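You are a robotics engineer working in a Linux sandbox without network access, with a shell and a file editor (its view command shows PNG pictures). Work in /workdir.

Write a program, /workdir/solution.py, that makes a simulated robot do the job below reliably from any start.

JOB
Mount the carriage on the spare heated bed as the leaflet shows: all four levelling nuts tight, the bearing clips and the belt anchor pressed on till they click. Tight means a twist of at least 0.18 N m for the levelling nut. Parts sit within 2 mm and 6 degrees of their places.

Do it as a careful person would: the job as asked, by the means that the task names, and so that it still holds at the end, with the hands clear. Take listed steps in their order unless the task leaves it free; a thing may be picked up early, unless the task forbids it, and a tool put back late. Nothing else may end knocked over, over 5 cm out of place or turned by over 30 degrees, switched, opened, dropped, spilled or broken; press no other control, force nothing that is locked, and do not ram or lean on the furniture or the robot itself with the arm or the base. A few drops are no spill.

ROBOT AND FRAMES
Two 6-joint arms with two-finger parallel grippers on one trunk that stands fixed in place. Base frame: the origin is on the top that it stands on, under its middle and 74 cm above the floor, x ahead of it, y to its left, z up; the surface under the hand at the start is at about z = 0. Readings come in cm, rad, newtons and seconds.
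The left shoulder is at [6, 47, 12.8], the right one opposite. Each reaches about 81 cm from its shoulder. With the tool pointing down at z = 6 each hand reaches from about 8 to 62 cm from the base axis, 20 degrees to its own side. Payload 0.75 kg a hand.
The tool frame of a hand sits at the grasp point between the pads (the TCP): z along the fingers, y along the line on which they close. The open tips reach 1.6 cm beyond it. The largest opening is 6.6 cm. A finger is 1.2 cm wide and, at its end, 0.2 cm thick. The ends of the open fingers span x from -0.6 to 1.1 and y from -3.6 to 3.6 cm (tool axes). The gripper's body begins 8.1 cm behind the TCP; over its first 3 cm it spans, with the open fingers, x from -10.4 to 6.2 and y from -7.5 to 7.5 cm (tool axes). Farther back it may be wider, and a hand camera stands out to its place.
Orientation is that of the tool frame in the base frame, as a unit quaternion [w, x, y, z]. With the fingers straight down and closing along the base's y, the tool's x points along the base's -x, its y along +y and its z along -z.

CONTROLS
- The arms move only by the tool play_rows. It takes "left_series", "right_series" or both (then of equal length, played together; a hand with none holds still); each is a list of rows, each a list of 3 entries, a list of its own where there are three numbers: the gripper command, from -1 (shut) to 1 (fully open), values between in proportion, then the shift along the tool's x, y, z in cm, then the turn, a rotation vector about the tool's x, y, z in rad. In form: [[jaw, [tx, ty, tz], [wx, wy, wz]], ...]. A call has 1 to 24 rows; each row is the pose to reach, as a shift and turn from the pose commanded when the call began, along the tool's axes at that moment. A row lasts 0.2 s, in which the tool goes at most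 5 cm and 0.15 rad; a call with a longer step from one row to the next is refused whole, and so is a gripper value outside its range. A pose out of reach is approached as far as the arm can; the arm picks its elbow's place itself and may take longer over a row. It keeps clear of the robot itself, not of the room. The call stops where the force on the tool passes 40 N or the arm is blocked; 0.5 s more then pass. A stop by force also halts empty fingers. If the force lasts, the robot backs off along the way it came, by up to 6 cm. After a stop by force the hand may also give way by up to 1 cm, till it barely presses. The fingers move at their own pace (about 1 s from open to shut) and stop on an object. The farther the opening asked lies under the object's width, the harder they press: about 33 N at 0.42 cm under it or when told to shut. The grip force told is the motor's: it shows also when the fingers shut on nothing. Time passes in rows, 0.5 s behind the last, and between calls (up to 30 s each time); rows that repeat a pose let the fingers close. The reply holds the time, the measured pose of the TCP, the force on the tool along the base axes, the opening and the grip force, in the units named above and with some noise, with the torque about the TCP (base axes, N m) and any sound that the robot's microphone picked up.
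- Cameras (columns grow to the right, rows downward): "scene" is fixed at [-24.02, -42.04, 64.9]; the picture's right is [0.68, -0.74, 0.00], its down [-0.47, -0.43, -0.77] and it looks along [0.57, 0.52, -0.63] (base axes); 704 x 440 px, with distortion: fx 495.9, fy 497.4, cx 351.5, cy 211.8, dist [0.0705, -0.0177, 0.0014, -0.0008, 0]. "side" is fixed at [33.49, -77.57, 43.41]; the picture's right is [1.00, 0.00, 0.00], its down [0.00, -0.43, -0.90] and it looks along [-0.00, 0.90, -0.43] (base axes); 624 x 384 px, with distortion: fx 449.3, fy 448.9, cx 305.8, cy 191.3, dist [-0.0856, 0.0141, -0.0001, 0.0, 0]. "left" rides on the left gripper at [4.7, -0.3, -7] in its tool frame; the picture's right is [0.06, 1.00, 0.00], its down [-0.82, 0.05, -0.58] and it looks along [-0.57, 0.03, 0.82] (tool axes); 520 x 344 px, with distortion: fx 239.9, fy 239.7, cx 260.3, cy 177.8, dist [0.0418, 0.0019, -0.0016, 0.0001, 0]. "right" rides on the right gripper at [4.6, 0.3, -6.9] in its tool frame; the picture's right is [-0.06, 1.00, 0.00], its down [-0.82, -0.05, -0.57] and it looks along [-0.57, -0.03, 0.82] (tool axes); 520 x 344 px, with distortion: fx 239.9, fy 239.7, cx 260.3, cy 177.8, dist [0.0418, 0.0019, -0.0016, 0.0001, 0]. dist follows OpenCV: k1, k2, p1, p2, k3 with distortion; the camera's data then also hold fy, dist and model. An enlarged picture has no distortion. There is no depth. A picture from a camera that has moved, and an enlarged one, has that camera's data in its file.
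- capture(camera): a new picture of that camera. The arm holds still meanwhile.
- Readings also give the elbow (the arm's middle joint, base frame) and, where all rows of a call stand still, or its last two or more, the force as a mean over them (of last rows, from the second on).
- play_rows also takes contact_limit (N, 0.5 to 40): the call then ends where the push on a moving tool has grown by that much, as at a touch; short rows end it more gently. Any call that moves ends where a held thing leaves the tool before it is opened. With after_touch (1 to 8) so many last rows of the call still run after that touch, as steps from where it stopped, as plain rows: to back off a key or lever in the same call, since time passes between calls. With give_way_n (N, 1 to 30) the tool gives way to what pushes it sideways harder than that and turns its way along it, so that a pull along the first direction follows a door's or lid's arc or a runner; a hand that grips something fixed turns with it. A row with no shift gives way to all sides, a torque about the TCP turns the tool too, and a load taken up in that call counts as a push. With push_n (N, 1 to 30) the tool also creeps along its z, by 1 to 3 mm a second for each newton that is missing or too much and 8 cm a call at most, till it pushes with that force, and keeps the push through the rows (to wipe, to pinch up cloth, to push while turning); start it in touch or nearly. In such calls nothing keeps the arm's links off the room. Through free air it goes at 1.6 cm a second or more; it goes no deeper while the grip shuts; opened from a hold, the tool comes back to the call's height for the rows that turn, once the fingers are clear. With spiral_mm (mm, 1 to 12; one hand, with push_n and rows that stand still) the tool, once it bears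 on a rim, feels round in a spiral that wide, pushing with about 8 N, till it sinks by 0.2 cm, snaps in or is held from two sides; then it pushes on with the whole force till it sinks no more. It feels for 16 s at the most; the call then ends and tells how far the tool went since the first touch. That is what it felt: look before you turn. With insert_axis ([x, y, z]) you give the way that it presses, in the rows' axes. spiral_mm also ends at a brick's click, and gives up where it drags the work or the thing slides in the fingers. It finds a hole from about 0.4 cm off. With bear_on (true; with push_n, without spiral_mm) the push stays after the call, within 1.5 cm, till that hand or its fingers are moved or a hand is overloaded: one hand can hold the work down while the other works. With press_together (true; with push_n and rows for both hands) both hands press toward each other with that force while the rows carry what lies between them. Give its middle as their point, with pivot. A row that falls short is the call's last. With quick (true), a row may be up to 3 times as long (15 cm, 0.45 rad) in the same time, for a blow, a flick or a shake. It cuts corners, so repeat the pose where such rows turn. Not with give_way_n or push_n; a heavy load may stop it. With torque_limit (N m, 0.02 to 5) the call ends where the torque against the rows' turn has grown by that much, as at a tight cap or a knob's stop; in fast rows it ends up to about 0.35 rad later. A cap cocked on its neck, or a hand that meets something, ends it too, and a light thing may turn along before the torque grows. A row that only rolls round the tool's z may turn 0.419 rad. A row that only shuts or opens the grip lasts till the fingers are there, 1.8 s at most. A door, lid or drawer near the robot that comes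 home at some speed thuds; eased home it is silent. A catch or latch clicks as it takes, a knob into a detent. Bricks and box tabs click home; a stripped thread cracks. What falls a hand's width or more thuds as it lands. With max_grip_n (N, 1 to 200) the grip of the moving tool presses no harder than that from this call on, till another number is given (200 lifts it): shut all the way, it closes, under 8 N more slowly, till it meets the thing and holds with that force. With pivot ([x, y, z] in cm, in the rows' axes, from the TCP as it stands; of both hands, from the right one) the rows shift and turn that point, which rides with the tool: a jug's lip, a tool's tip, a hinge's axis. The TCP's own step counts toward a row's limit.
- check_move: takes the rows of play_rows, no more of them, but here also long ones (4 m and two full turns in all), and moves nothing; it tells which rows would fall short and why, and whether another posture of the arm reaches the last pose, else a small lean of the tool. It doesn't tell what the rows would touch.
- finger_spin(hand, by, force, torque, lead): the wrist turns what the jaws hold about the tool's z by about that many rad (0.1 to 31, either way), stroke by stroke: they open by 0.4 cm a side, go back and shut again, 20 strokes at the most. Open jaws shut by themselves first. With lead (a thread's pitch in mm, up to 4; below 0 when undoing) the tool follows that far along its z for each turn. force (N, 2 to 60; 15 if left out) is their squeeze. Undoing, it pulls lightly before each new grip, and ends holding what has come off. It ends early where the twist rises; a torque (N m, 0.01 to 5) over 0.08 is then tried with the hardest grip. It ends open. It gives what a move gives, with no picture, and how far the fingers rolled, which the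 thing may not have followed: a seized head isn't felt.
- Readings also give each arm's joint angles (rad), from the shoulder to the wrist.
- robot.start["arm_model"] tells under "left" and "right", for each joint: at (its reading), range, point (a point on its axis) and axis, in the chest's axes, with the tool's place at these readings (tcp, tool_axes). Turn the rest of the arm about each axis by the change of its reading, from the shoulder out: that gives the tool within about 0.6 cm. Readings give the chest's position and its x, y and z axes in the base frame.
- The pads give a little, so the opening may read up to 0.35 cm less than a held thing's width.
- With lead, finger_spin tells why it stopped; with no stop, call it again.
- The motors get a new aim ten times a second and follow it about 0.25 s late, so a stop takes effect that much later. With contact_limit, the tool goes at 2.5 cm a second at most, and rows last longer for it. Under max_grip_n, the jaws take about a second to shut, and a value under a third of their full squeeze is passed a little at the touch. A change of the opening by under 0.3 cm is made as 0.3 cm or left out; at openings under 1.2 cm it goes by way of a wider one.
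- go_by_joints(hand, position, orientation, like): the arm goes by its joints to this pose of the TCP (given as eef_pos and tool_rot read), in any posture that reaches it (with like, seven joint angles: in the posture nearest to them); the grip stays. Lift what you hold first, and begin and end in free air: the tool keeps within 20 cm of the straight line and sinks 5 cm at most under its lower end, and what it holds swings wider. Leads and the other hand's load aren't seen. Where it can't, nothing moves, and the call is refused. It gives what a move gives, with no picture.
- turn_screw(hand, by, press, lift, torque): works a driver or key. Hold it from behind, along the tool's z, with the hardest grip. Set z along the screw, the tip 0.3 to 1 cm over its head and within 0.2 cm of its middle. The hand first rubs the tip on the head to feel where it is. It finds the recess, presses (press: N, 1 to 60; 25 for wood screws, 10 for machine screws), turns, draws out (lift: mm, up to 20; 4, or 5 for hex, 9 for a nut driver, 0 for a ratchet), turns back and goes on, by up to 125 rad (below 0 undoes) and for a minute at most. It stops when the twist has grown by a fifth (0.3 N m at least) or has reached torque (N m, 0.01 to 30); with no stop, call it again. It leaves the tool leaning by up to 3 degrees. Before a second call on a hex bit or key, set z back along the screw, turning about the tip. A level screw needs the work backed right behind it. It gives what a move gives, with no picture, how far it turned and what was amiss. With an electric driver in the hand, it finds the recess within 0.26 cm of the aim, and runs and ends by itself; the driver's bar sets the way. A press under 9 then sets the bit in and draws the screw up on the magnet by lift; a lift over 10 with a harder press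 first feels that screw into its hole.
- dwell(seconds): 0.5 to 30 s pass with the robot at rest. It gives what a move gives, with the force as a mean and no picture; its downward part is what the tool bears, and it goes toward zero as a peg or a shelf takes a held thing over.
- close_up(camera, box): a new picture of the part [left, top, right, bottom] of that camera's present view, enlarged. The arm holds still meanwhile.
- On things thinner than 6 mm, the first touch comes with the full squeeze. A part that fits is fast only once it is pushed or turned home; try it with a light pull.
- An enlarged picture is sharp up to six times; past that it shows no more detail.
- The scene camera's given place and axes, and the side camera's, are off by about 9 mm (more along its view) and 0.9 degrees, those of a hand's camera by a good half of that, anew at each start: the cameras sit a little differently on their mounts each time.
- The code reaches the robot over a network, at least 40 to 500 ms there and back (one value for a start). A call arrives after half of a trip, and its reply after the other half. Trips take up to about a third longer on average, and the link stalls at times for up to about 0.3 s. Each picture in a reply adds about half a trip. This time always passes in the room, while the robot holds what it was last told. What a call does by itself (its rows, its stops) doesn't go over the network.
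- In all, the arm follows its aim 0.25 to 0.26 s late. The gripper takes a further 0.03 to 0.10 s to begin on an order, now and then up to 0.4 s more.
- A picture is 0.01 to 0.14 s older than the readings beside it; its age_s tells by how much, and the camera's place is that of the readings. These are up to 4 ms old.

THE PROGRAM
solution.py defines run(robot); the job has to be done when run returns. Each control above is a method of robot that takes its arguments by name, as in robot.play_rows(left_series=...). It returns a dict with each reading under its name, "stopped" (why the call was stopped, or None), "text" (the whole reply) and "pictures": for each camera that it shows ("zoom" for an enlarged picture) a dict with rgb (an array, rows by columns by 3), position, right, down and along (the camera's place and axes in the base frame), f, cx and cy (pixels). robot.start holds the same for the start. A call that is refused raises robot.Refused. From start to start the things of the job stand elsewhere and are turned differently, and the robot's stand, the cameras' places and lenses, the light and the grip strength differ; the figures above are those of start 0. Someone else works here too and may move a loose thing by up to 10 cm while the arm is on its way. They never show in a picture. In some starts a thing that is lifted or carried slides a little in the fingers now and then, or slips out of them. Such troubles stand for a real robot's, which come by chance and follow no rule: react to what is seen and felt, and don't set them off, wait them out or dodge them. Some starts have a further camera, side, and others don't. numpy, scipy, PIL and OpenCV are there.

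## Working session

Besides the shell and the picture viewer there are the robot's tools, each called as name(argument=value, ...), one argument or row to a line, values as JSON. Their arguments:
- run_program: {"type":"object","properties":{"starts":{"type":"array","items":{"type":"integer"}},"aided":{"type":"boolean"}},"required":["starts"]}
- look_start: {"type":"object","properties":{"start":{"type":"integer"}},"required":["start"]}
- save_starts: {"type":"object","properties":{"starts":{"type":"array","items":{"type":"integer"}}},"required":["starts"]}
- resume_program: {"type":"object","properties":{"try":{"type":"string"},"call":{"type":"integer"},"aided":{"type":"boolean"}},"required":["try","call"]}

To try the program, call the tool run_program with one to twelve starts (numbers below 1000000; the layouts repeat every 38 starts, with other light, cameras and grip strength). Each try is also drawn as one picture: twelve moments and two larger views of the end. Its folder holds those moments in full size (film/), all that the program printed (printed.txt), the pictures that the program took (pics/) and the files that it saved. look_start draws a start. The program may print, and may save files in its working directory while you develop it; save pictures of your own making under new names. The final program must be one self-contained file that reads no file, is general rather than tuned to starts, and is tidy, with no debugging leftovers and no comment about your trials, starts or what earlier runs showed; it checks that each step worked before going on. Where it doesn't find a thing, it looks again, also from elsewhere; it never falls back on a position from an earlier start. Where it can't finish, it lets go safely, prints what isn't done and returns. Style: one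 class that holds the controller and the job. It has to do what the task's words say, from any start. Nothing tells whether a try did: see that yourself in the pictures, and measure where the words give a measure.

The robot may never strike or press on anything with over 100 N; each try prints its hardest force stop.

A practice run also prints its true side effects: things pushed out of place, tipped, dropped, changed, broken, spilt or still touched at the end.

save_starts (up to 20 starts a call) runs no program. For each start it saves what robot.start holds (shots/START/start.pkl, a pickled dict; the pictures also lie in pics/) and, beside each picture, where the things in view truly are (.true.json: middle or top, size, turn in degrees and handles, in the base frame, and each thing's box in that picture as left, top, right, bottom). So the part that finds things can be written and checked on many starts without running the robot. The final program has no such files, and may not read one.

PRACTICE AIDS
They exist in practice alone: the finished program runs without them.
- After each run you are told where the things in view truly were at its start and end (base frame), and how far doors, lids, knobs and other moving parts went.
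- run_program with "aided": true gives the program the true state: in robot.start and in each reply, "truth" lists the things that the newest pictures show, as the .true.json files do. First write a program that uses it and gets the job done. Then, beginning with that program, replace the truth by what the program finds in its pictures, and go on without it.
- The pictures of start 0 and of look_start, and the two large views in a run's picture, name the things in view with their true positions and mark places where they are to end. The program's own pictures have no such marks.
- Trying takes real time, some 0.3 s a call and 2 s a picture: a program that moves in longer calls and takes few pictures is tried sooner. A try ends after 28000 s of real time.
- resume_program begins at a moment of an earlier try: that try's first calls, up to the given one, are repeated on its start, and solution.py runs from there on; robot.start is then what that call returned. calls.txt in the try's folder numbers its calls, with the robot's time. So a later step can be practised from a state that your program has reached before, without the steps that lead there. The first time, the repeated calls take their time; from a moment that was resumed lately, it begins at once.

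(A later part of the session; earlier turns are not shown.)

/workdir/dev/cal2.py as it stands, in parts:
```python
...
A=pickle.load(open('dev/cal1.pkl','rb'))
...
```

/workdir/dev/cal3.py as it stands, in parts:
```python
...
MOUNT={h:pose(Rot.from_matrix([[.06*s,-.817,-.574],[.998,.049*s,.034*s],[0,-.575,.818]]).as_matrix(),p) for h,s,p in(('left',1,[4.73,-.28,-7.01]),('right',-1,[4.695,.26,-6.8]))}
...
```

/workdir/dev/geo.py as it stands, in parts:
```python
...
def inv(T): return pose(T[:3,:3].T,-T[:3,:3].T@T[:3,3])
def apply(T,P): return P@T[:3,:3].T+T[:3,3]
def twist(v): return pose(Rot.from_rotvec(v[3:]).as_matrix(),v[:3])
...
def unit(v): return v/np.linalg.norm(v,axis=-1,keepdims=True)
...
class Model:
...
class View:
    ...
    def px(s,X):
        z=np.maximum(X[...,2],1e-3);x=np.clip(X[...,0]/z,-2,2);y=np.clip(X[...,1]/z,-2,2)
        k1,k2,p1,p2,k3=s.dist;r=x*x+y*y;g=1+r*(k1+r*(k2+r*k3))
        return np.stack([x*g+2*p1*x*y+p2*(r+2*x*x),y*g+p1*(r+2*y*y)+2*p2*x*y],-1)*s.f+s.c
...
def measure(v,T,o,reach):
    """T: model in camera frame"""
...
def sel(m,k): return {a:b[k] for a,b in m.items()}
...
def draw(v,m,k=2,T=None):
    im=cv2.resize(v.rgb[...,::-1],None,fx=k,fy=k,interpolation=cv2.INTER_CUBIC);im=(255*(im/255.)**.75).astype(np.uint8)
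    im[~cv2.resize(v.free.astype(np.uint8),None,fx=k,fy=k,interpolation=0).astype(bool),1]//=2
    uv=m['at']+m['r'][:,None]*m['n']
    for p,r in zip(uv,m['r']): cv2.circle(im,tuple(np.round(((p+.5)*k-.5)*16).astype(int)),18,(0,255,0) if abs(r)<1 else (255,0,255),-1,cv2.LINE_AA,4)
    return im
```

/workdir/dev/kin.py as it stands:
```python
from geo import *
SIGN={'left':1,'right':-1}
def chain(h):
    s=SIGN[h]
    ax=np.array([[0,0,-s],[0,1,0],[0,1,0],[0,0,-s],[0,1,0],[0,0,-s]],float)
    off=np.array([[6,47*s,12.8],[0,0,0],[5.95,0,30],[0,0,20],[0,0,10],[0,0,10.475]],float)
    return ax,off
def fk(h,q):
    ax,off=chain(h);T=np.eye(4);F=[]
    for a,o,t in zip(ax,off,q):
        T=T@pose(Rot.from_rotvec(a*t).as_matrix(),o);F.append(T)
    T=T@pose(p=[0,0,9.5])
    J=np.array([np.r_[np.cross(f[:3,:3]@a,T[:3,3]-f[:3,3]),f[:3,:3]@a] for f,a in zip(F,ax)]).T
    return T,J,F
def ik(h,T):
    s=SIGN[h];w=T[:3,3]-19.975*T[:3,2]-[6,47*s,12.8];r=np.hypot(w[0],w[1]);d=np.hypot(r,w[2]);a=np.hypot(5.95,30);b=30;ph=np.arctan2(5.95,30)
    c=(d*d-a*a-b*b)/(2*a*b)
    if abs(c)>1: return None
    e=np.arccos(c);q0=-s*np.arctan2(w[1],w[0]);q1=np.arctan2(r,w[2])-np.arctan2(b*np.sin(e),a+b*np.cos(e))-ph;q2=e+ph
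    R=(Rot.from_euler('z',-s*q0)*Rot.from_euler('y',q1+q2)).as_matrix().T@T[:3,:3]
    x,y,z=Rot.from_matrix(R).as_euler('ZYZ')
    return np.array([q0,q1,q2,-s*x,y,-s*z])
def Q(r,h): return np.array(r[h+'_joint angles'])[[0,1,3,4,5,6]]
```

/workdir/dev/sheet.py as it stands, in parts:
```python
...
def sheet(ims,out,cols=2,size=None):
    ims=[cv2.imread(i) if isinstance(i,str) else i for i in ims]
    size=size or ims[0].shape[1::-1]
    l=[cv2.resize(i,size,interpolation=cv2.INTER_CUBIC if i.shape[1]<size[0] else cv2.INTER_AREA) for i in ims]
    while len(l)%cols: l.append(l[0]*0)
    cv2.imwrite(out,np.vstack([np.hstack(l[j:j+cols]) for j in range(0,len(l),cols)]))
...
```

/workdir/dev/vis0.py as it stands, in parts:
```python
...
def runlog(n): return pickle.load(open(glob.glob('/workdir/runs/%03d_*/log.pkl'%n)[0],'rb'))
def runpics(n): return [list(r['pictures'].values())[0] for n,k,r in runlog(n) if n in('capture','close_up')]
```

```bash
cd /workdir; cat dev/cal2.py dev/fitgeo.py dev/fitbed.py dev/sheet.py dev/plot.py; cat solution.py
```

```text
import os; os.chdir('/workdir')
import sys; sys.path.insert(0,'dev')
from vis0 import *
from kin import *
A=pickle.load(open('dev/cal1.pkl','rb'))
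def tool(r,h): return pose(q2R(r[h+'_tool_rot']),r[h+'_eef_pos'])
def grav(h,q):
    T,J,F=fk(h,q);tau=np.zeros(6)
    for k,m,c in ((1,.8,[2,0,21]),(2,.8,[0,0,10]),(3,.4,[0,0,5]),(4,.1,[0,0,5]),(5,.8,[0,0,-1])):
        p=apply(F[k],np.array(c,float))
        for i in range(k+1): tau[i]+=J[3:,i]@np.cross(p-F[i][:3,3],[0,0,-m*.0981])
    return tau
if __name__=='__main__':
  for s,D in A.items():
    for h in('left','right'):
        d=[x for x in D if x['h']==h]
        for i,x in enumerate(d): x['dir']=np.sign(x['q']-d[i-1]['q']) if i else np.zeros(6); x['tau']=grav(h,x['q'])
        d=[x for x in d if x['sc']>.78]
        M=inv(tool(d[0]['r'],h))@d[0]['cam']
        if s==0: print(h,np.mean([inv(tool(x['r'],h))@x['cam'] for x in d],0).round(4))
        for x in d:
            x['qq']=ik(h,x['cam']@inv(M))
            if np.abs(x['qq']-x['q']).max()>.02: x['qq']=x['q']
        def resid(v,use):
            B=pose(Rot.from_euler('z',90,degrees=True).as_matrix(),[34.8,8.3,1.1])@twist(v[:6]*[1,1,use['base'],use['base'],use['base'],1]);R=[]
            for x in d:
                q=x['q']+v[6:12]+use['c']*v[18:24]*x['tau']+use['b']*v[24:30]*x['dir']
                T=fk(h,q)[0];C=T@inv(fk(h,x['q'])[0])@x['cam']@twist(v[12:18])
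                E=inv(C)@B@inv(x['T'])
                e=untwist(E);p=x['T'][:3,3]
                R.append(np.r_[apply(E,p)-p,np.degrees(e[3:])])
            return np.array(R)
        for use in (dict(base=0,c=0,b=0),dict(base=1,c=0,b=0),dict(base=0,c=1,b=0),dict(base=0,c=1,b=1),dict(base=1,c=1,b=1)):
            r=least_squares(lambda v:np.r_[(resid(v,use)*[1,1,1,.4,.4,.4]).ravel(),v*.02],np.zeros(30));v=r.x
            print(s,h,list(use.values()),resid(v,use).std(0).round(2),'bed',v[:3].round(2),np.degrees(v[3:6]).round(1),'dq',np.degrees(v[6:12]).round(1),'mount',v[12:15].round(2),np.degrees(v[15:18]).round(1))
        print('    c',np.degrees(v[18:24]).round(2),'b',np.degrees(v[24:30]).round(2))
import sys; sys.path.insert(0,'/workdir/dev')
from vis0 import *
from geo import *
from sheet import sheet
Q4=[(a,b) for a in(-1,1) for b in(-1,1)]
def carriage(g):
    t=g['t'];S=[box(-g['bar_l'],g['bar_l'],-g['bar'],g['bar'],-t,0,'black'),box(-g['px'],g['px'],-g['py'],g['py'],0,g['pz'],'steel')]
    for a in(-1,1): S+=[box(-11.1,11.1,a*g['rin'],a*8.6,-t,0,'black'),box(a*g['c0'],a*g['c1'],-7,7,-t,0,'black')]
    for a,b in Q4:
        x,y=a*g['cx'],b*g['cy']
        S+=[cyl(a*g['hx'],b*g['hy'],g['hr'],-.01,.002,'hole',16)]
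        for c in(-1,1):
            S+=[box(x+c*g['r0'],x+c*g['r1'],y-g['rl'],y+g['rl'],0,g['rz'],'steel'),box(x-g['sl'],x+g['sl'],y+c*g['s0'],y+c*g['s1'],0,g['sz'],'steel')]
            for d in(-1,1): S+=[box(x+c*g['n0'],x+c*g['n1'],y+d*g['m0'],y+d*g['m1'],0,g['nz'],'steel')]
    return Model(S)
GC=dict(t=.4,bar_l=4,bar=1.4,px=.8,py=.5,pz=.9,rin=6.4,c0=3.5,c1=6.9,cx=5.2,cy=3.4,hx=10.05,hy=7.55,hr=.28,r0=.8,r1=1.1,rl=1.2,rz=.6,sl=1.,s0=1.25,s1=1.45,sz=.4,n0=1.15,n1=1.5,m0=.87,m1=1.2,nz=.6)
def fingers(v,p,wd=6.6):
    base=np.array([[0,170],[186,122],[191,150],[118,344],[402,344],[340,157],[345,131],[520,177],[520,344],[0,344]],float)
    uv=(base-[260.3,177.8])/239.9*v.f+v.c
    m=np.zeros((v.h,v.w),np.uint8);cv2.fillPoly(m,[np.round(uv).astype(np.int32)],1);v.free=m==0
def joint(views,Ts,build,g,free,reaches,keep=None,step=.3):
    g=dict(g);Ts=list(Ts)
    for reach in reaches:
        mod=build(g);ms=[]
        for v,T in zip(views,Ts):
            o=mod.outline(inv(T)[:3,3],step*min(1,np.linalg.norm(T[:3,3])/v.f[0]/.06),1.5/v.f[0])
            if keep:o=sel(o,keep(o))
            m=measure(v,T,o,reach*(1+v.f[0]/480)/1.5//.5*.5);ms.append(sel(m,m['good']))
        def res(x):
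            mo=build(dict(g,**{k:g[k]+d for k,d in zip(free,x)}));R=[]
            for i,(v,T,m) in enumerate(zip(views,Ts,ms)):
                P=mo.A[m['e']]+m['u'][:,None]*(mo.B[m['e']]-mo.A[m['e']])
                R.append(((v.px(apply(T@twist(x[len(free)+6*i:][:6]),P))-m['at'])*m['n']).sum(1))
            return R
        r=least_squares(lambda x:np.r_[np.concatenate(res(x)),x[:len(free)]*3],np.zeros(len(free)+6*len(Ts)),loss='cauchy',f_scale=max(.5,reach/5),max_nfev=8)
        for m,rr in zip(ms,res(r.x)): m['r']=rr
        g.update({k:g[k]+d for k,d in zip(free,r.x)});Ts=[T@twist(r.x[len(free)+6*i:][:6]) for i,T in enumerate(Ts)]
    print({k:round(float(g[k]),3) for k in free},[round(float(np.median(np.abs(m['r']))),2) for m in ms])
    return g,Ts,ms
if __name__=='__main__':
    P4=runpics(4);P5=runpics(5)
    ps=[P4[6],P4[7],P4[8],P4[10],P5[0],P5[1],P5[2],P5[3],P5[4],P5[5]]
    views=[View(p) for p in ps];Ts=[];mod=carriage(GC)
    for i,v in enumerate(views):
        fingers(v,None)
        if v.f[0]>250: Ts.append(Ts[-1]);continue
        best=None
        for dx in(-.8,0,.8):
          for dy in (-.8,0,.8):
            T=inv(v.T@twist(np.r_[0,0,0,np.radians([1.8,-.6,-.4])]))@pose(p=[35.9+dx,36.7+dy,1.6])
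            r=track(v,mod,T,(16,10,6,3,2),keep=lambda o:o['inner']==3)
            if best is None or r[2]>best[2]: best=r
        Ts.append(best[0]);print(i,best[2])
    g,Ts,ms=joint(views,Ts,carriage,GC,[k for k in GC if k!='bar_l'],(4,3,2,2))
    pickle.dump((g,Ts),open('dev/gc.pkl','wb'))
    sheet([draw(views[i],ms[i]) for i in(1,3,5,9)],'v/a.png',2,(780,516))
from fitgeo import *
import warnings; warnings.simplefilter('ignore')
def bed(g):
    t=g['t'];S=[box(-g['bx'],g['bx'],-g['by'],g['by'],-t,0,'red'),box(-g['nx'],g['nx'],-g['ny'],g['ny'],-t-g['nt'],-t,'nest')]
    for a,b in Q4:
        S+=[cyl(a*10,b*7.5,g['sr'],0,g['sh'],'steel',12),cyl(a*g['wx'],b*g['wy'],g['wr'],-t,-t+.05,'steel',16)]
        S+=[box(a*g['a0'],a*g['a1'],b*(g['by']+g['gap']),b*g['a2'],-t,g['bz'],'nest'),box(a*(g['bx']+g['gap']),a*g['b2'],b*g['b0'],b*g['b1'],-t,g['bz'],'nest')]
    return Model(S)
GB=dict(t=.3,bx=10.9,by=8.4,nx=12.4,ny=9.9,nt=.6,sr=.2,sh=3.6,wx=11.85,wy=9.4,wr=.35,a0=6.1,a1=9.5,a2=9.9,b0=4.1,b1=7.1,b2=12.3,gap=.05,bz=.2)
if __name__=='__main__':
    P4=runpics(4);P5=runpics(5)
    ps=[P4[4],P4[5],P5[6],P5[7],P5[8],P5[9],P4[1]]
    views=[View(p) for p in ps];Ts=[];mod=bed(GB)
    B=pose(Rot.from_euler('z',90,degrees=True).as_matrix(),[34.8,8.3,.9])
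    for i,v in enumerate(views):
        fingers(v,None)
        if v.f[0]>250: Ts.append(Ts[-1]);continue
        best=None
        for dx in(-.8,0,.8):
          for dy in (-.8,0,.8):
            T=inv(v.T@twist(np.r_[0,0,0,np.radians([1.8,-.6,-.4])]))@pose(p=[dx,dy,0])@B
            r=track(v,mod,T,(16,10,6,3,2),keep=lambda o:o['inner']!=1)
            if best is None or r[2]>best[2]: best=r
        Ts.append(best[0]);print(i,best[2],np.degrees(untwist(inv(v.T)@B@inv(best[0]))[3:]))
    for n in (14,17):
        j=json.load(open('runs/003_start0/pics/%03d_zoom.json'%n));j['rgb']=cv2.imread('runs/003_start0/pics/%03d_zoom.png'%n)[...,::-1]
        v=View(j);_,(R,t)=truecam(0,'scene' if n==14 else 'side')
        r=track(v,mod,inv(pose(R,t))@B,(16,10,6,3,2),keep=lambda o:o['inner']!=1,sig=(1,1,1,.01,.01,.01));print(r[2]);views.append(v);Ts.append(r[0])
    g,Ts,ms=joint(views,Ts,bed,GB,[k for k in GB],(4,3,2,2))
    print(pose(R,t)@Ts[-1])
    sheet([draw(views[i],ms[i]) for i in(1,3,5,7)],'v/a.png',2,(780,516))
import cv2,numpy as np,sys
def sheet(ims,out,cols=2,size=None):
    ims=[cv2.imread(i) if isinstance(i,str) else i for i in ims]
    size=size or ims[0].shape[1::-1]
    l=[cv2.resize(i,size,interpolation=cv2.INTER_CUBIC if i.shape[1]<size[0] else cv2.INTER_AREA) for i in ims]
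    while len(l)%cols: l.append(l[0]*0)
    cv2.imwrite(out,np.vstack([np.hstack(l[j:j+cols]) for j in range(0,len(l),cols)]))
if __name__=='__main__':
    import glob
    d=glob.glob('/workdir/runs/%03d_*'%int(sys.argv[1]))[0]
    ims=[glob.glob(d+'/pics/%03d_*.png'%int(n))[0] for n in sys.argv[3:]]
    sheet(ims,'/workdir/v/a.png',int(sys.argv[2]),(520,344))
import cv2,numpy as np
COL=[(200,60,0),(0,0,220),(0,150,0),(160,0,160),(0,140,200),(90,90,90)]
def panel(series,w=520,h=170,title=''):
    im=np.full((h,w,3),255,np.uint8)
    xs=np.concatenate([np.asarray(s[0],float) for s in series]);ys=np.concatenate([np.asarray(s[1],float) for s in series])
    x0,x1,y0,y1=xs.min(),xs.max()+1e-9,ys.min(),ys.max()+1e-9
    f=lambda x,y:(int(50+(x-x0)/(x1-x0)*(w-60)),int(h-18-(y-y0)/(y1-y0)*(h-32)))
    cv2.rectangle(im,(50,14),(w-10,h-18),(200,200,200))
    if y0<0<y1: cv2.line(im,f(x0,0),f(x1,0),(200,200,200))
    if x0<0<x1: cv2.line(im,f(0,y0),f(0,y1),(200,200,200))
    for k,s in enumerate(series):
        P=[f(x,y) for x,y in zip(s[0],s[1])]; m=s[2] if len(s)>2 else '.'
        if '-' in m: cv2.polylines(im,[np.array(P)],False,COL[k%6],1,cv2.LINE_AA)
        if '.' in m:
            for p in P: cv2.circle(im,p,2,COL[k%6],-1)
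    T=lambda t,p:cv2.putText(im,t,p,0,.38,(0,0,0),1,cv2.LINE_AA)
    T('%.4g'%y1,(2,20));T('%.4g'%y0,(2,h-18));T('%.4g'%x0,(50,h-4));T('%.4g'%x1,(w-50,h-4));T(title,(w//2,11))
    return im
def grid(ps,cols,out='/workdir/v/a.png'):
    while len(ps)%cols: ps.append(ps[0]*0+255)
    cv2.imwrite(out,np.vstack([np.hstack(ps[j:j+cols]) for j in range(0,len(ps),cols)]))
import sys; sys.path.insert(0,'/workdir/dev')
from base import *
from kin import *
def run(robot):
    x=X(robot);rng=np.random.default_rng(int(robot.start['left_eef_pos'][0]*100))
    bed=np.array([34.8,8.3,.9])
    for h,o in (('left','right'),('right','left')):
        x.go(o,[22,48*SIGN[o],28],down(0))
        P=[]
        while len(P)<36:
            p=np.array([rng.uniform(18,46),rng.uniform(-3,32) if h=='left' else rng.uniform(-28,10),rng.uniform(9,24)])
            R=Rot.from_rotvec(np.r_[rng.normal(size=2)*.22,0]).as_matrix()@down(rng.uniform(-180,180))
            T=pose(R,p);q=ik(h,T)
            if q is None or q[2]<.4 or abs(q[5])>2.9 or abs(q[3])>1.4 or q[4]>2.1 or q[4]<.4: continue
            tail=apply(T,np.array([-10.4,0,-9]))
            if tail[0]>54 or tail[2]<13 or np.hypot(*tail[:2])<16: continue
            cam=apply(T,np.array([4.7,0,-7]));d=R.T@(bed-cam)
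            Rc=np.array([[0,1,0],[-.82,0,-.57],[-.57,0,.82]]);d=Rc@d
            if d[2]<12 or abs(d[0]/d[2])>.3 or not -.5<d[1]/d[2]<-.1: continue
            P.append((q[5],p,R))
        P.sort(key=lambda a:a[0]+rng.normal()*.4)
        for _,p,R in P:
            try: x.go(h,p,R)
            except robot.Refused as e: print('refused',e);continue
            x.call('dwell',seconds=.5)
            x.cap(h)
    x.save()
```

View /workdir/start0/pics/000_scene.png

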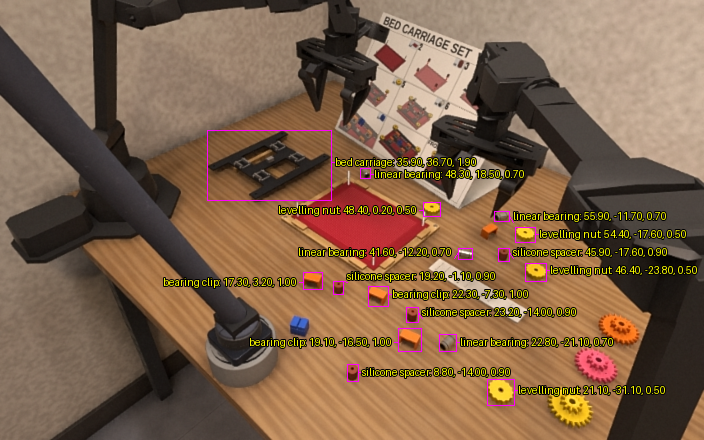

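View /workdir/start0/pics/000_side.png

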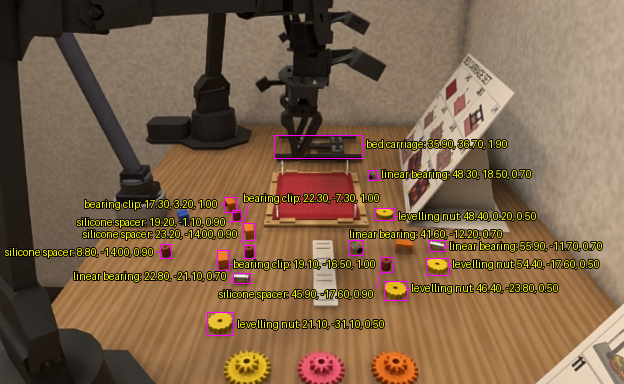

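```bash
cd /workdir; ls runs/*; ls runs/005_start0/pics | grep png; ls runs/003_start0/pics | grep png | tr '\n' ' '; ls runs/004_start0/pics | grep png | tr '\n' ' '
```

```text
runs/003_start0:
calls.txt
film
film.png
pics
printed.txt
solution.py

runs/004_start0:
calls.txt
film
film.png
log.pkl
pics
printed.txt
solution.py

runs/005_start0:
calls.txt
film
film.png
log.pkl
pics
printed.txt
solution.py

runs/006_start0:
calls.txt
film
film.png
log.pkl
pics
printed.txt
solution.py

runs/006_start3:
calls.txt
film
film.png
log.pkl
pics
printed.txt
solution.py

runs/006_start4:
calls.txt
film
film.png
log.pkl
pics
printed.txt
solution.py
000_left.png
000_right.png
000_scene.png
000_side.png
003_left.png
004_zoom.png
007_left.png
008_zoom.png
010_left.png
011_zoom.png
013_left.png
014_zoom.png
017_left.png
018_zoom.png
021_right.png
022_zoom.png
025_right.png
026_zoom.png
028_right.png
029_zoom.png
032_right.png
033_zoom.png
035_right.png
036_zoom.png
039_right.png
040_zoom.png
042_right.png
043_zoom.png
048_left.png
050_left.png
053_left.png
055_left.png
057_left.png
000_left.png 000_right.png 000_scene.png 000_side.png 003_left.png 004_zoom.png 006_left.png 007_zoom.png 010_scene.png 011_zoom.png 012_zoom.png 013_zoom.png 014_zoom.png 015_zoom.png 016_zoom.png 017_zoom.png 000_left.png 000_right.png 000_scene.png 000_side.png 003_left.png 005_left.png 006_zoom.png 007_zoom.png 010_left.png 011_zoom.png 013_left.png 014_zoom.png 016_left.png 017_zoom.png 020_left.png 021_zoom.png 
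```

```bash
cd /workdir; python dev/sheet.py 5 3 22 26 29 33 36 40 43 21 39; cp v/a.png v/b.png; python dev/sheet.py 3 3 11 12 13; cat runs/005_start0/solution.py
```

```text
import numpy as np, cv2, pickle, os, sys, time
from scipy.spatial.transform import Rotation as Rot
np.set_printoptions(precision=3,suppress=True,linewidth=200)
def q2R(q): return Rot.from_quat([q[1],q[2],q[3],q[0]]).as_matrix()
def R2q(R):
    q=Rot.from_matrix(R).as_quat(); return [float(q[3]),float(q[0]),float(q[1]),float(q[2])]
DOWN=np.diag([-1.,1,-1])
def down(yaw,pitch=0):
    return Rot.from_euler('z',yaw,degrees=True).as_matrix()@Rot.from_euler('y',-pitch,degrees=True).as_matrix()@DOWN
class X:
    def __init__(s,robot):
        s.robot=robot; s.log=[]; s.r=robot.start; s.cmd={}; s.jaw={'left':1,'right':1}
        s.log.append(('start',{},robot.start))
    def call(s,name,**kw):
        r=getattr(s.robot,name)(**kw)
        if 'clock' in r and 'left_eef_pos' in r: s.r=r
        s.log.append((name,dict(kw,cmd={h:(c[0].copy(),c[1].copy()) for h,c in s.cmd.items()}),r)); return r
    def go(s,h,p,R,**kw):
        s.cmd[h]=(np.array(p,float),R)
        return s.call('go_by_joints',hand=h,position=list(map(float,p)),orientation=R2q(R),**kw)
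    def to(s,h,p,R=None,jaw=None,n=None,hold=0,**kw):
        p0,R0=s.cmd[h]; R=R0 if R is None else R; p=np.array(p,float)
        if jaw is not None: s.jaw[h]=jaw
        d=R0.T@(p-p0); w=Rot.from_matrix(R0.T@R).as_rotvec()
        n=n or int(max(1,np.ceil(np.linalg.norm(d)/3),np.ceil(np.linalg.norm(w)/.12)))
        rows=[[float(s.jaw[h]),list(map(float,d*min(1,k/n))),list(map(float,w*min(1,k/n)))] for k in range(1,n+1+hold)]
        s.cmd[h]=(p,R)
        return s.call('play_rows',**{h+'_series':rows},**kw)
    def cap(s,c): return s.call('capture',camera=c)
    def zoom(s,c,box): return s.call('close_up',camera=c,box=[int(b) for b in box])
    def save(s):
        pickle.dump(s.log,open('log.pkl','wb'))
def run(robot):
    x=X(robot)
    def look(h,tgt,yaw,pitch,dist,zoom=(3,)):
        R=down(yaw,pitch); 
        al=R@np.array([-.57,0,.82]); cam=np.array(tgt)-al*dist
        p=cam-R@np.array([4.7,0,-7])
        x.go(h,p+[0,0,.8],R)
        r=x.cap(h)
        for z in zoom:
            x.zoom(h,[260-260/z,160-172/z,260+260/z,160+172/z])
    x.go('right',[25,-35,25],down(0))
    look('left',[31,33,1.8],0,-20,14,(2,))
    look('left',[31,33,1.8],-90,0,15,(2,))
    look('left',[31,33,1.8],-45,10,18,(3,))
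    look('left',[26.5,20,2],-45,10,20,(3,))
    look('left',[26.5,20,2],0,-20,16,(3,))
    x.go('left',[25,35,25],down(0))
    look('right',[11,-3,1],0,-20,15,(3,))
    look('right',[11,-3,1],80,0,17,(3,))
    look('right',[11,-3,1],140,0,17,(3,))
    look('right',[19.1,-16.5,1],14,20,22,(4,))
    look('right',[22.8,-21.1,1],86,0,17,(4,))
    look('right',[21.1,-31.1,1],0,0,17,(3,))
    look('right',[23.2,-14,1],0,0,17,(4,))
    x.go('right',[25,-35,25],down(0))
    x.go('left',[34,10,8],down(0))
    for j in (1,.4,0,-.5,-1):
        x.to('left',[34,10,8],jaw=j,hold=3); x.cap('left')
    x.save()
```

View /workdir/v/b.png

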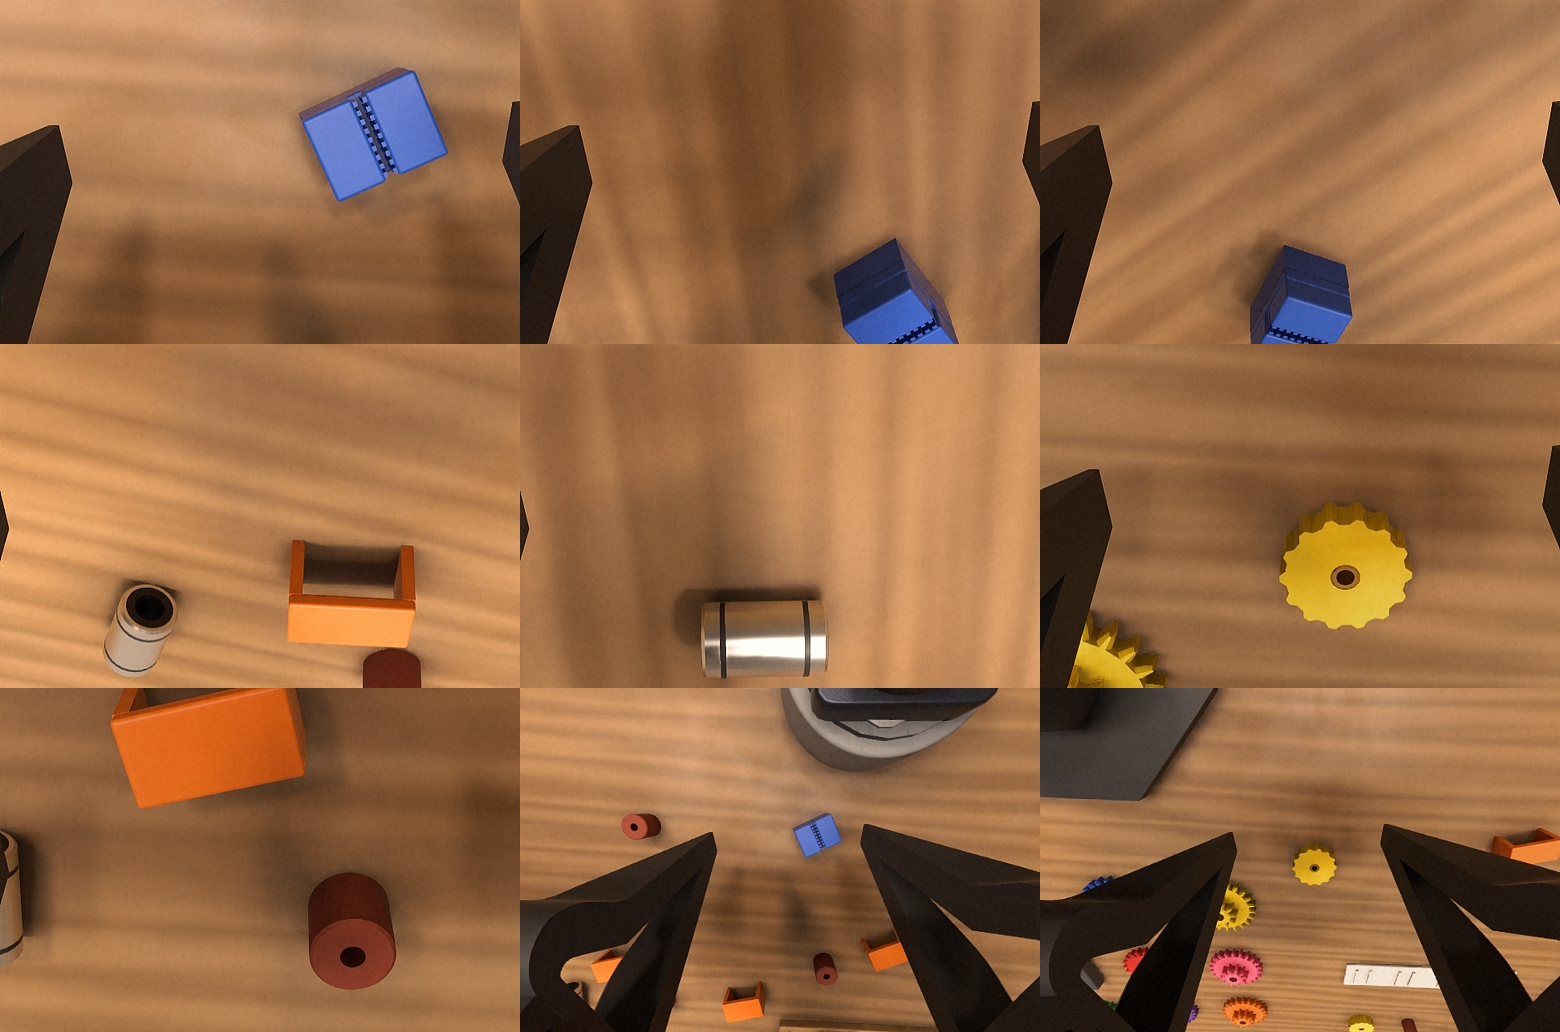

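View /workdir/v/a.png

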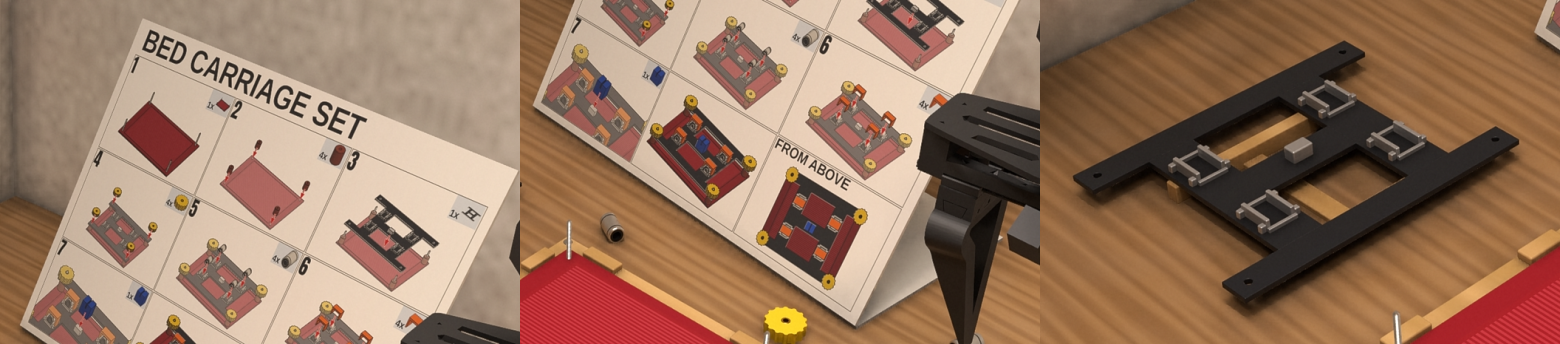

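```bash
cd /workdir; df -h . | tail -1; du -sh runs; cat > dev/fing2.py <<'E'
from cal3 import *
from fitgeo import *
cal=pickle.load(open('dev/calp.pkl','rb'))
def finger(g,w):
    S=[]
    for s in(-1,1):
        a=np.array([[g['x0'],w/2+g['y0'],g['z']],[g['x1'],w/2+g['y0'],g['z']],[g['x1'],w/2+g['y1'],g['z']],[g['x0'],w/2+g['y1'],g['z']]])*[1,s,1]
        b=np.array([[g['X0'],w/2+g['Y0'],-3],[g['X1'],w/2+g['Y0'],-3],[g['X1'],w/2+g['Y1'],-3],[g['X0'],w/2+g['Y1'],-3]])*[1,s,1]
        S.append((a,b-a,'black'))
    return Model(S)
G=dict(x0=-.5,x1=.6,y0=0,y1=.2,z=1.6,X0=-1.5,X1=1.5,Y0=.0,Y1=1.8)
P5=runpics(5)
items=[(View(p),w,(0,'left')) for p,w in zip(P5[-5:],(6.6,4.59,3.3,1.6,0))]
ims=[]
for v,w,k in items:
    im=cv2.resize(v.rgb[...,::-1],None,fx=1.5,fy=1.5,interpolation=cv2.INTER_CUBIC);im=(255*(im/255.)**.5).astype(np.uint8)
    T=inv(twist(cal[k][5:11])@MOUNT[k[1]]);mo=finger(G,w)
    for a,b in zip(mo.A,mo.B): cv2.line(im,*[tuple(((v.px(apply(T,p))+.5)*1.5).astype(int)) for p in(a,b)],(0,255,0),1)
    ims.append(im)
sheet([ims[i] for i in(0,2,3,4)],'v/a.png',2)
for k in cal: print(k,np.degrees(cal[k][:5]).round(2),cal[k][5:8].round(2),np.degrees(cal[k][8:11]).round(2))
L=runlog(5)
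print([r['left_gripper_width'] for n,k,r in L[-10:] if n=='play_rows'])
E
python dev/fing2.py
```

```text
/dev/vda        252G  2.4G   79G   3% /
255M	runs
(0, 'left') [-0.31 -0.02  0.11  1.08  1.74] [ 0.03 -0.25 -0.26] [-0.13 -0.24  0.56]
(0, 'right') [-0.44  0.1   0.31  1.48  1.52] [ 0.83 -0.32 -1.17] [-0.5  -0.23 -5.15]
(3, 'left') [ 0.65 -0.28  0.15 -1.63  0.03] [-0.81 -0.07  0.68] [ 0.24 -0.44 -1.94]
(3, 'right') [ 0.62 -0.    0.65 -2.5  -0.01] [-0.2  -0.24 -0.31] [-0.25 -0.5   1.65]
(4, 'left') [ 0.09 -0.07  0.02 -0.77  0.14] [-0.99  0.07  0.32] [-0.09 -0.05 -0.4 ]
(4, 'right') [-0.69  0.22 -0.2   2.31 -0.13] [-0.03  0.1  -0.41] [-0.1  -0.2  -3.01]
[6.6, 4.59, 3.3, 1.6, 0.0]
```

View /workdir/v/a.png

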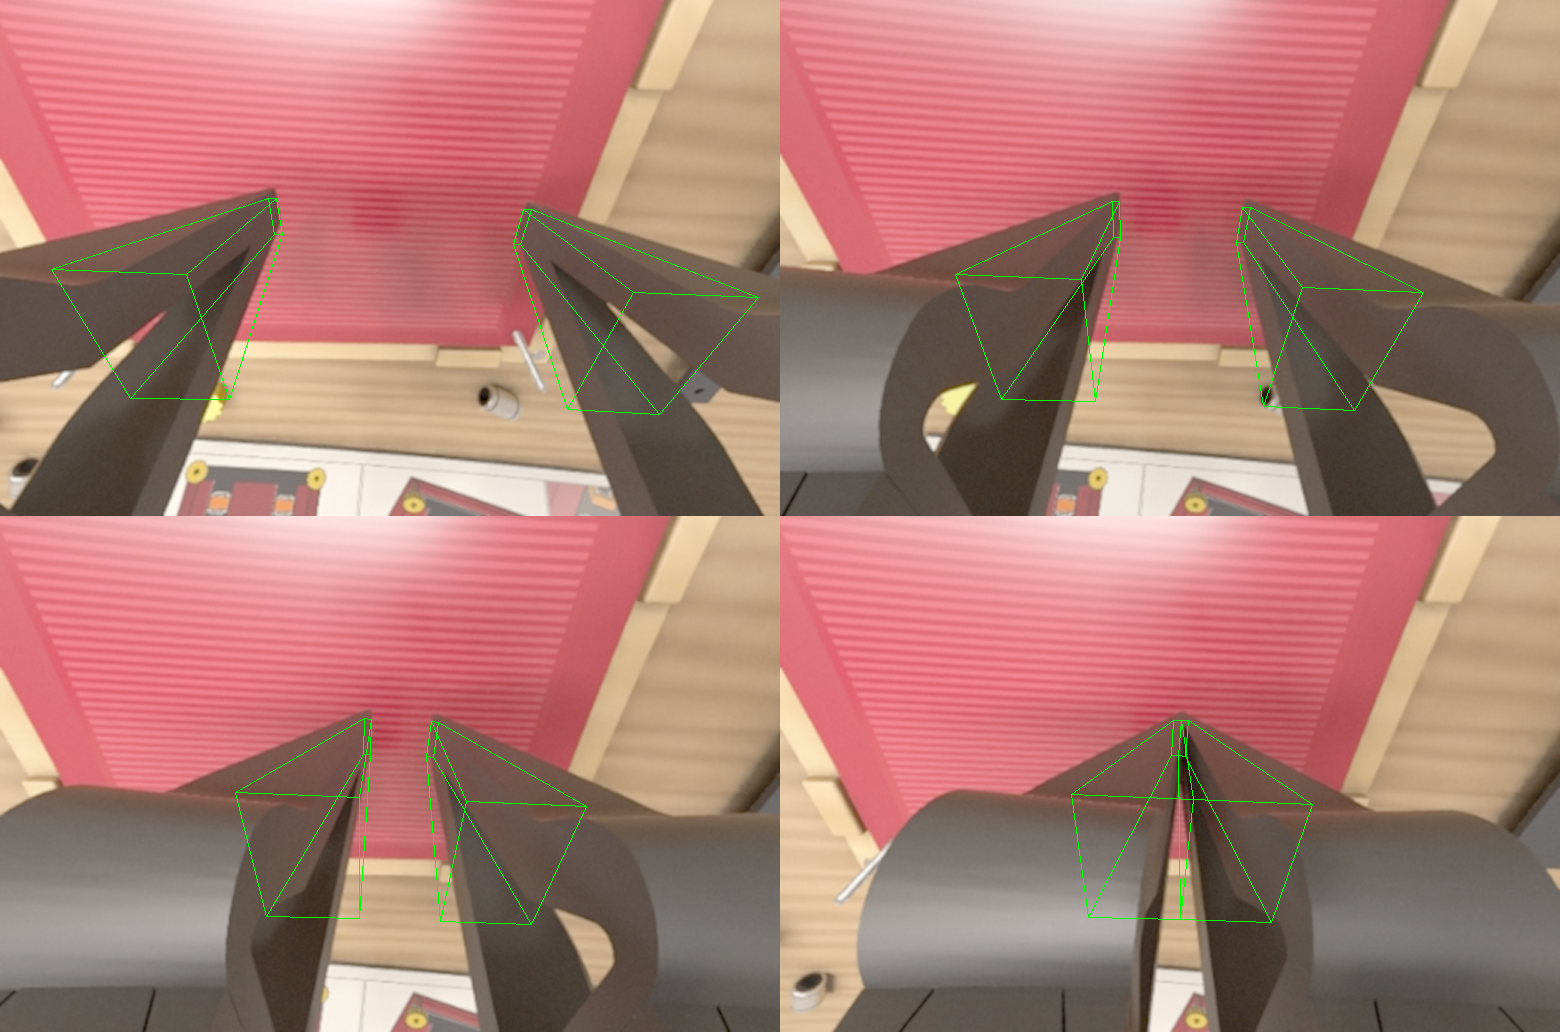

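```bash
cd /workdir; cat > dev/fing3.py <<'E'
from cal3 import *
from fitgeo import *
cal=pickle.load(open('dev/calp.pkl','rb'))
def outline(g,w):
    P=[];O=[]
    for s in(-1,1):
        pts=np.array([[g['X1'],g['Y1'],-3],[g['x1'],g['y1'],g['z']],[g['x1'],g['y0'],g['z']],[g['x0'],g['y0'],g['z']],[g['X0'],g['Y0'],-3]])+[0,w/2,0]
        pts=pts*[1,s,1]
        for a,b,n,o in((0,1,14,[1,s,1]),(2,3,6,[0,-s,.3]),(4,3,14,[0,-s,0])):
            if w<1 and a: continue
            u=(np.arange(n)+.7)/(n+.4);p=pts[a]+u[:,None]*(pts[b]-pts[a]);d=unit(pts[b]-pts[a]);o=np.array(o,float);o=unit(o-d*(o@d))
            P.append(np.c_[p,np.tile(d,(n,1)),np.tile(o,(n,1))])
    P=np.concatenate(P);return P
def meas(v,T,P,reach):
    eye=inv(T)[:3,3];out=unit(np.cross(P[:,3:6],P[:,:3]-eye));out*=np.sign((out*P[:,6:]).sum(1))[:,None]
    return measure(v,T,dict(P=P[:,:3],out=out,w=np.tile(-unit(np.array([1,.6,.4])),(len(P),1))),reach)
G=dict(x0=-.5,x1=.8,y0=0,y1=.2,z=1.6,X0=-1.5,X1=1.9,Y0=.3,Y1=1.8)
P5=runpics(5)
items=[(View(p),w,(0,'left')) for p,w in zip(P5[-5:],(6.6,4.59,3.3,1.6,0))]
for s,D in A.items():
    for h in SIGN:
        for i in (3,9,15,21,27): items.append(([x for x in D if x['h']==h][i]['v'],6.6,(s,h)))
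keys=list(cal);free=[k for k in G if k!='z']
for v,w,k in items: v.free[:]=True
for SG in ([.001]*3+[1e-5]*3,[.2,.2,.2,1e-5,1e-5,1e-5],[.001]*3+[.02]*3,[.2,.2,.2,.02,.02,.02]):
  x=np.zeros(len(free)+6*len(keys));SG=np.array(SG)
  def unpack(x):
    g=dict(G,**{k:G[k]+d for k,d in zip(free,x)})
    return g,{k:inv(twist(cal[k][5:11])@MOUNT[k[1]])@twist(x[len(free)+6*i:][:6]*SG) for i,k in enumerate(keys)}
  for reach in (12,8,5,3):
    g,Ts=unpack(x);ms=[meas(v,Ts[k],outline(g,w),reach) for v,w,k in items]
    def res(x):
        g,Ts=unpack(x)
        return [(((v.px(apply(Ts[k],outline(g,w)[:,:3]))-m['at'])*m['n']).sum(1))[m['good']] for (v,w,k),m in zip(items,ms)]
    x=least_squares(lambda x:np.r_[np.concatenate(res(x)),x[len(free):]],x,loss='soft_l1',f_scale=.5).x
  g,Ts=unpack(x);print({k:round(float(g[k]),2) for k in g});R=res(x)
  for i,k in enumerate(keys): e=x[len(free)+6*i:][:6]*SG;print('  ',k,e[:3].round(2),np.degrees(e[3:]).round(2),np.median(np.abs(np.concatenate([r for r,it in zip(R,items) if it[2]==k]))).round(2))
ims=[]
for (v,w,k),m,r in zip(items,ms,R):
    m=sel(m,m['good']);m['r']=r;ims.append(draw(v,m,2)[180:580,120:920])
sheet([ims[i] for i in(0,3,10,15)],'v/a.png',2,(800,400))
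E
python dev/fing3.py
```

```text
{'x0': -0.17, 'x1': 0.85, 'y0': 0.0, 'y1': -0.03, 'z': 1.6, 'X0': -1.65, 'X1': 1.73, 'Y0': 0.37, 'Y1': 2.24}
   (0, 'left') [ 0.03 -0.01  0.  ] [-0. -0.  0.] 0.45
   (0, 'right') [ 0.    0.21 -0.  ] [ 0.  0. -0.] 0.83
   (3, 'left') [-0.    0.07 -0.  ] [ 0. -0. -0.] 1.37
   (3, 'right') [-0.   -0.06  0.  ] [-0. -0.  0.] 1.25
   (4, 'left') [-0.    0.05  0.  ] [ 0.  0. -0.] 0.5
   (4, 'right') [-0.    0.12 -0.  ] [ 0. -0. -0.] 1.05
{'x0': -0.2, 'x1': 0.84, 'y0': 0.03, 'y1': 0.1, 'z': 1.6, 'X0': -1.59, 'X1': 1.73, 'Y0': 0.35, 'Y1': 2.1}
   (0, 'left') [ 0.02 -0.01  0.07] [-0. -0.  0.] 0.51
   (0, 'right') [-0.01  0.23 -0.46] [ 0.  0. -0.] 0.67
   (3, 'left') [-0.05  0.09 -0.15] [ 0.  0. -0.] 0.34
   (3, 'right') [ 0.01 -0.08  0.23] [-0.  0.  0.] 0.56
   (4, 'left') [-0.02  0.05  0.08] [ 0.  0. -0.] 0.39
   (4, 'right') [0.06 0.13 0.46] [ 0. -0. -0.] 0.54
{'x0': -0.16, 'x1': 0.82, 'y0': -0.0, 'y1': 0.22, 'z': 1.6, 'X0': -1.8, 'X1': 1.81, 'Y0': 0.45, 'Y1': 2.03}
   (0, 'left') [ 0.  0. -0.] [-0.05 -0.14  0.38] 0.17
   (0, 'right') [0. 0. 0.] [-0.83 -0.23 -5.37] 0.15
   (3, 'left') [-0.01  0.   -0.  ] [ 0.13  0.33 -1.85] 0.08
   (3, 'right') [-0.01  0.   -0.  ] [-0.21  0.2   1.67] 0.11
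   (4, 'left') [-0.    0.02  0.  ] [ 0.01  0.3  -0.68] 0.16
   (4, 'right') [0.02 0.   0.  ] [-0.26 -0.21 -2.8 ] 0.17
{'x0': -0.16, 'x1': 0.85, 'y0': -0.0, 'y1': 0.12, 'z': 1.6, 'X0': -1.8, 'X1': 1.8, 'Y0': 0.45, 'Y1': 2.08}
   (0, 'left') [ 0.01  0.01 -0.03] [0.13 0.05 0.52] 0.1
   (0, 'right') [0.01 0.03 0.01] [-0.19  0.01 -4.83] 0.05
   (3, 'left') [-0.01  0.   -0.01] [ 0.16  0.16 -1.82] 0.06
   (3, 'right') [-0.01  0.   -0.02] [-0.18  0.11  1.7 ] 0.07
   (4, 'left') [-0.01  0.03  0.01] [ 0.22  0.19 -0.54] 0.07
   (4, 'right') [0.02 0.01 0.03] [-0.12  0.05 -2.71] 0.05
```

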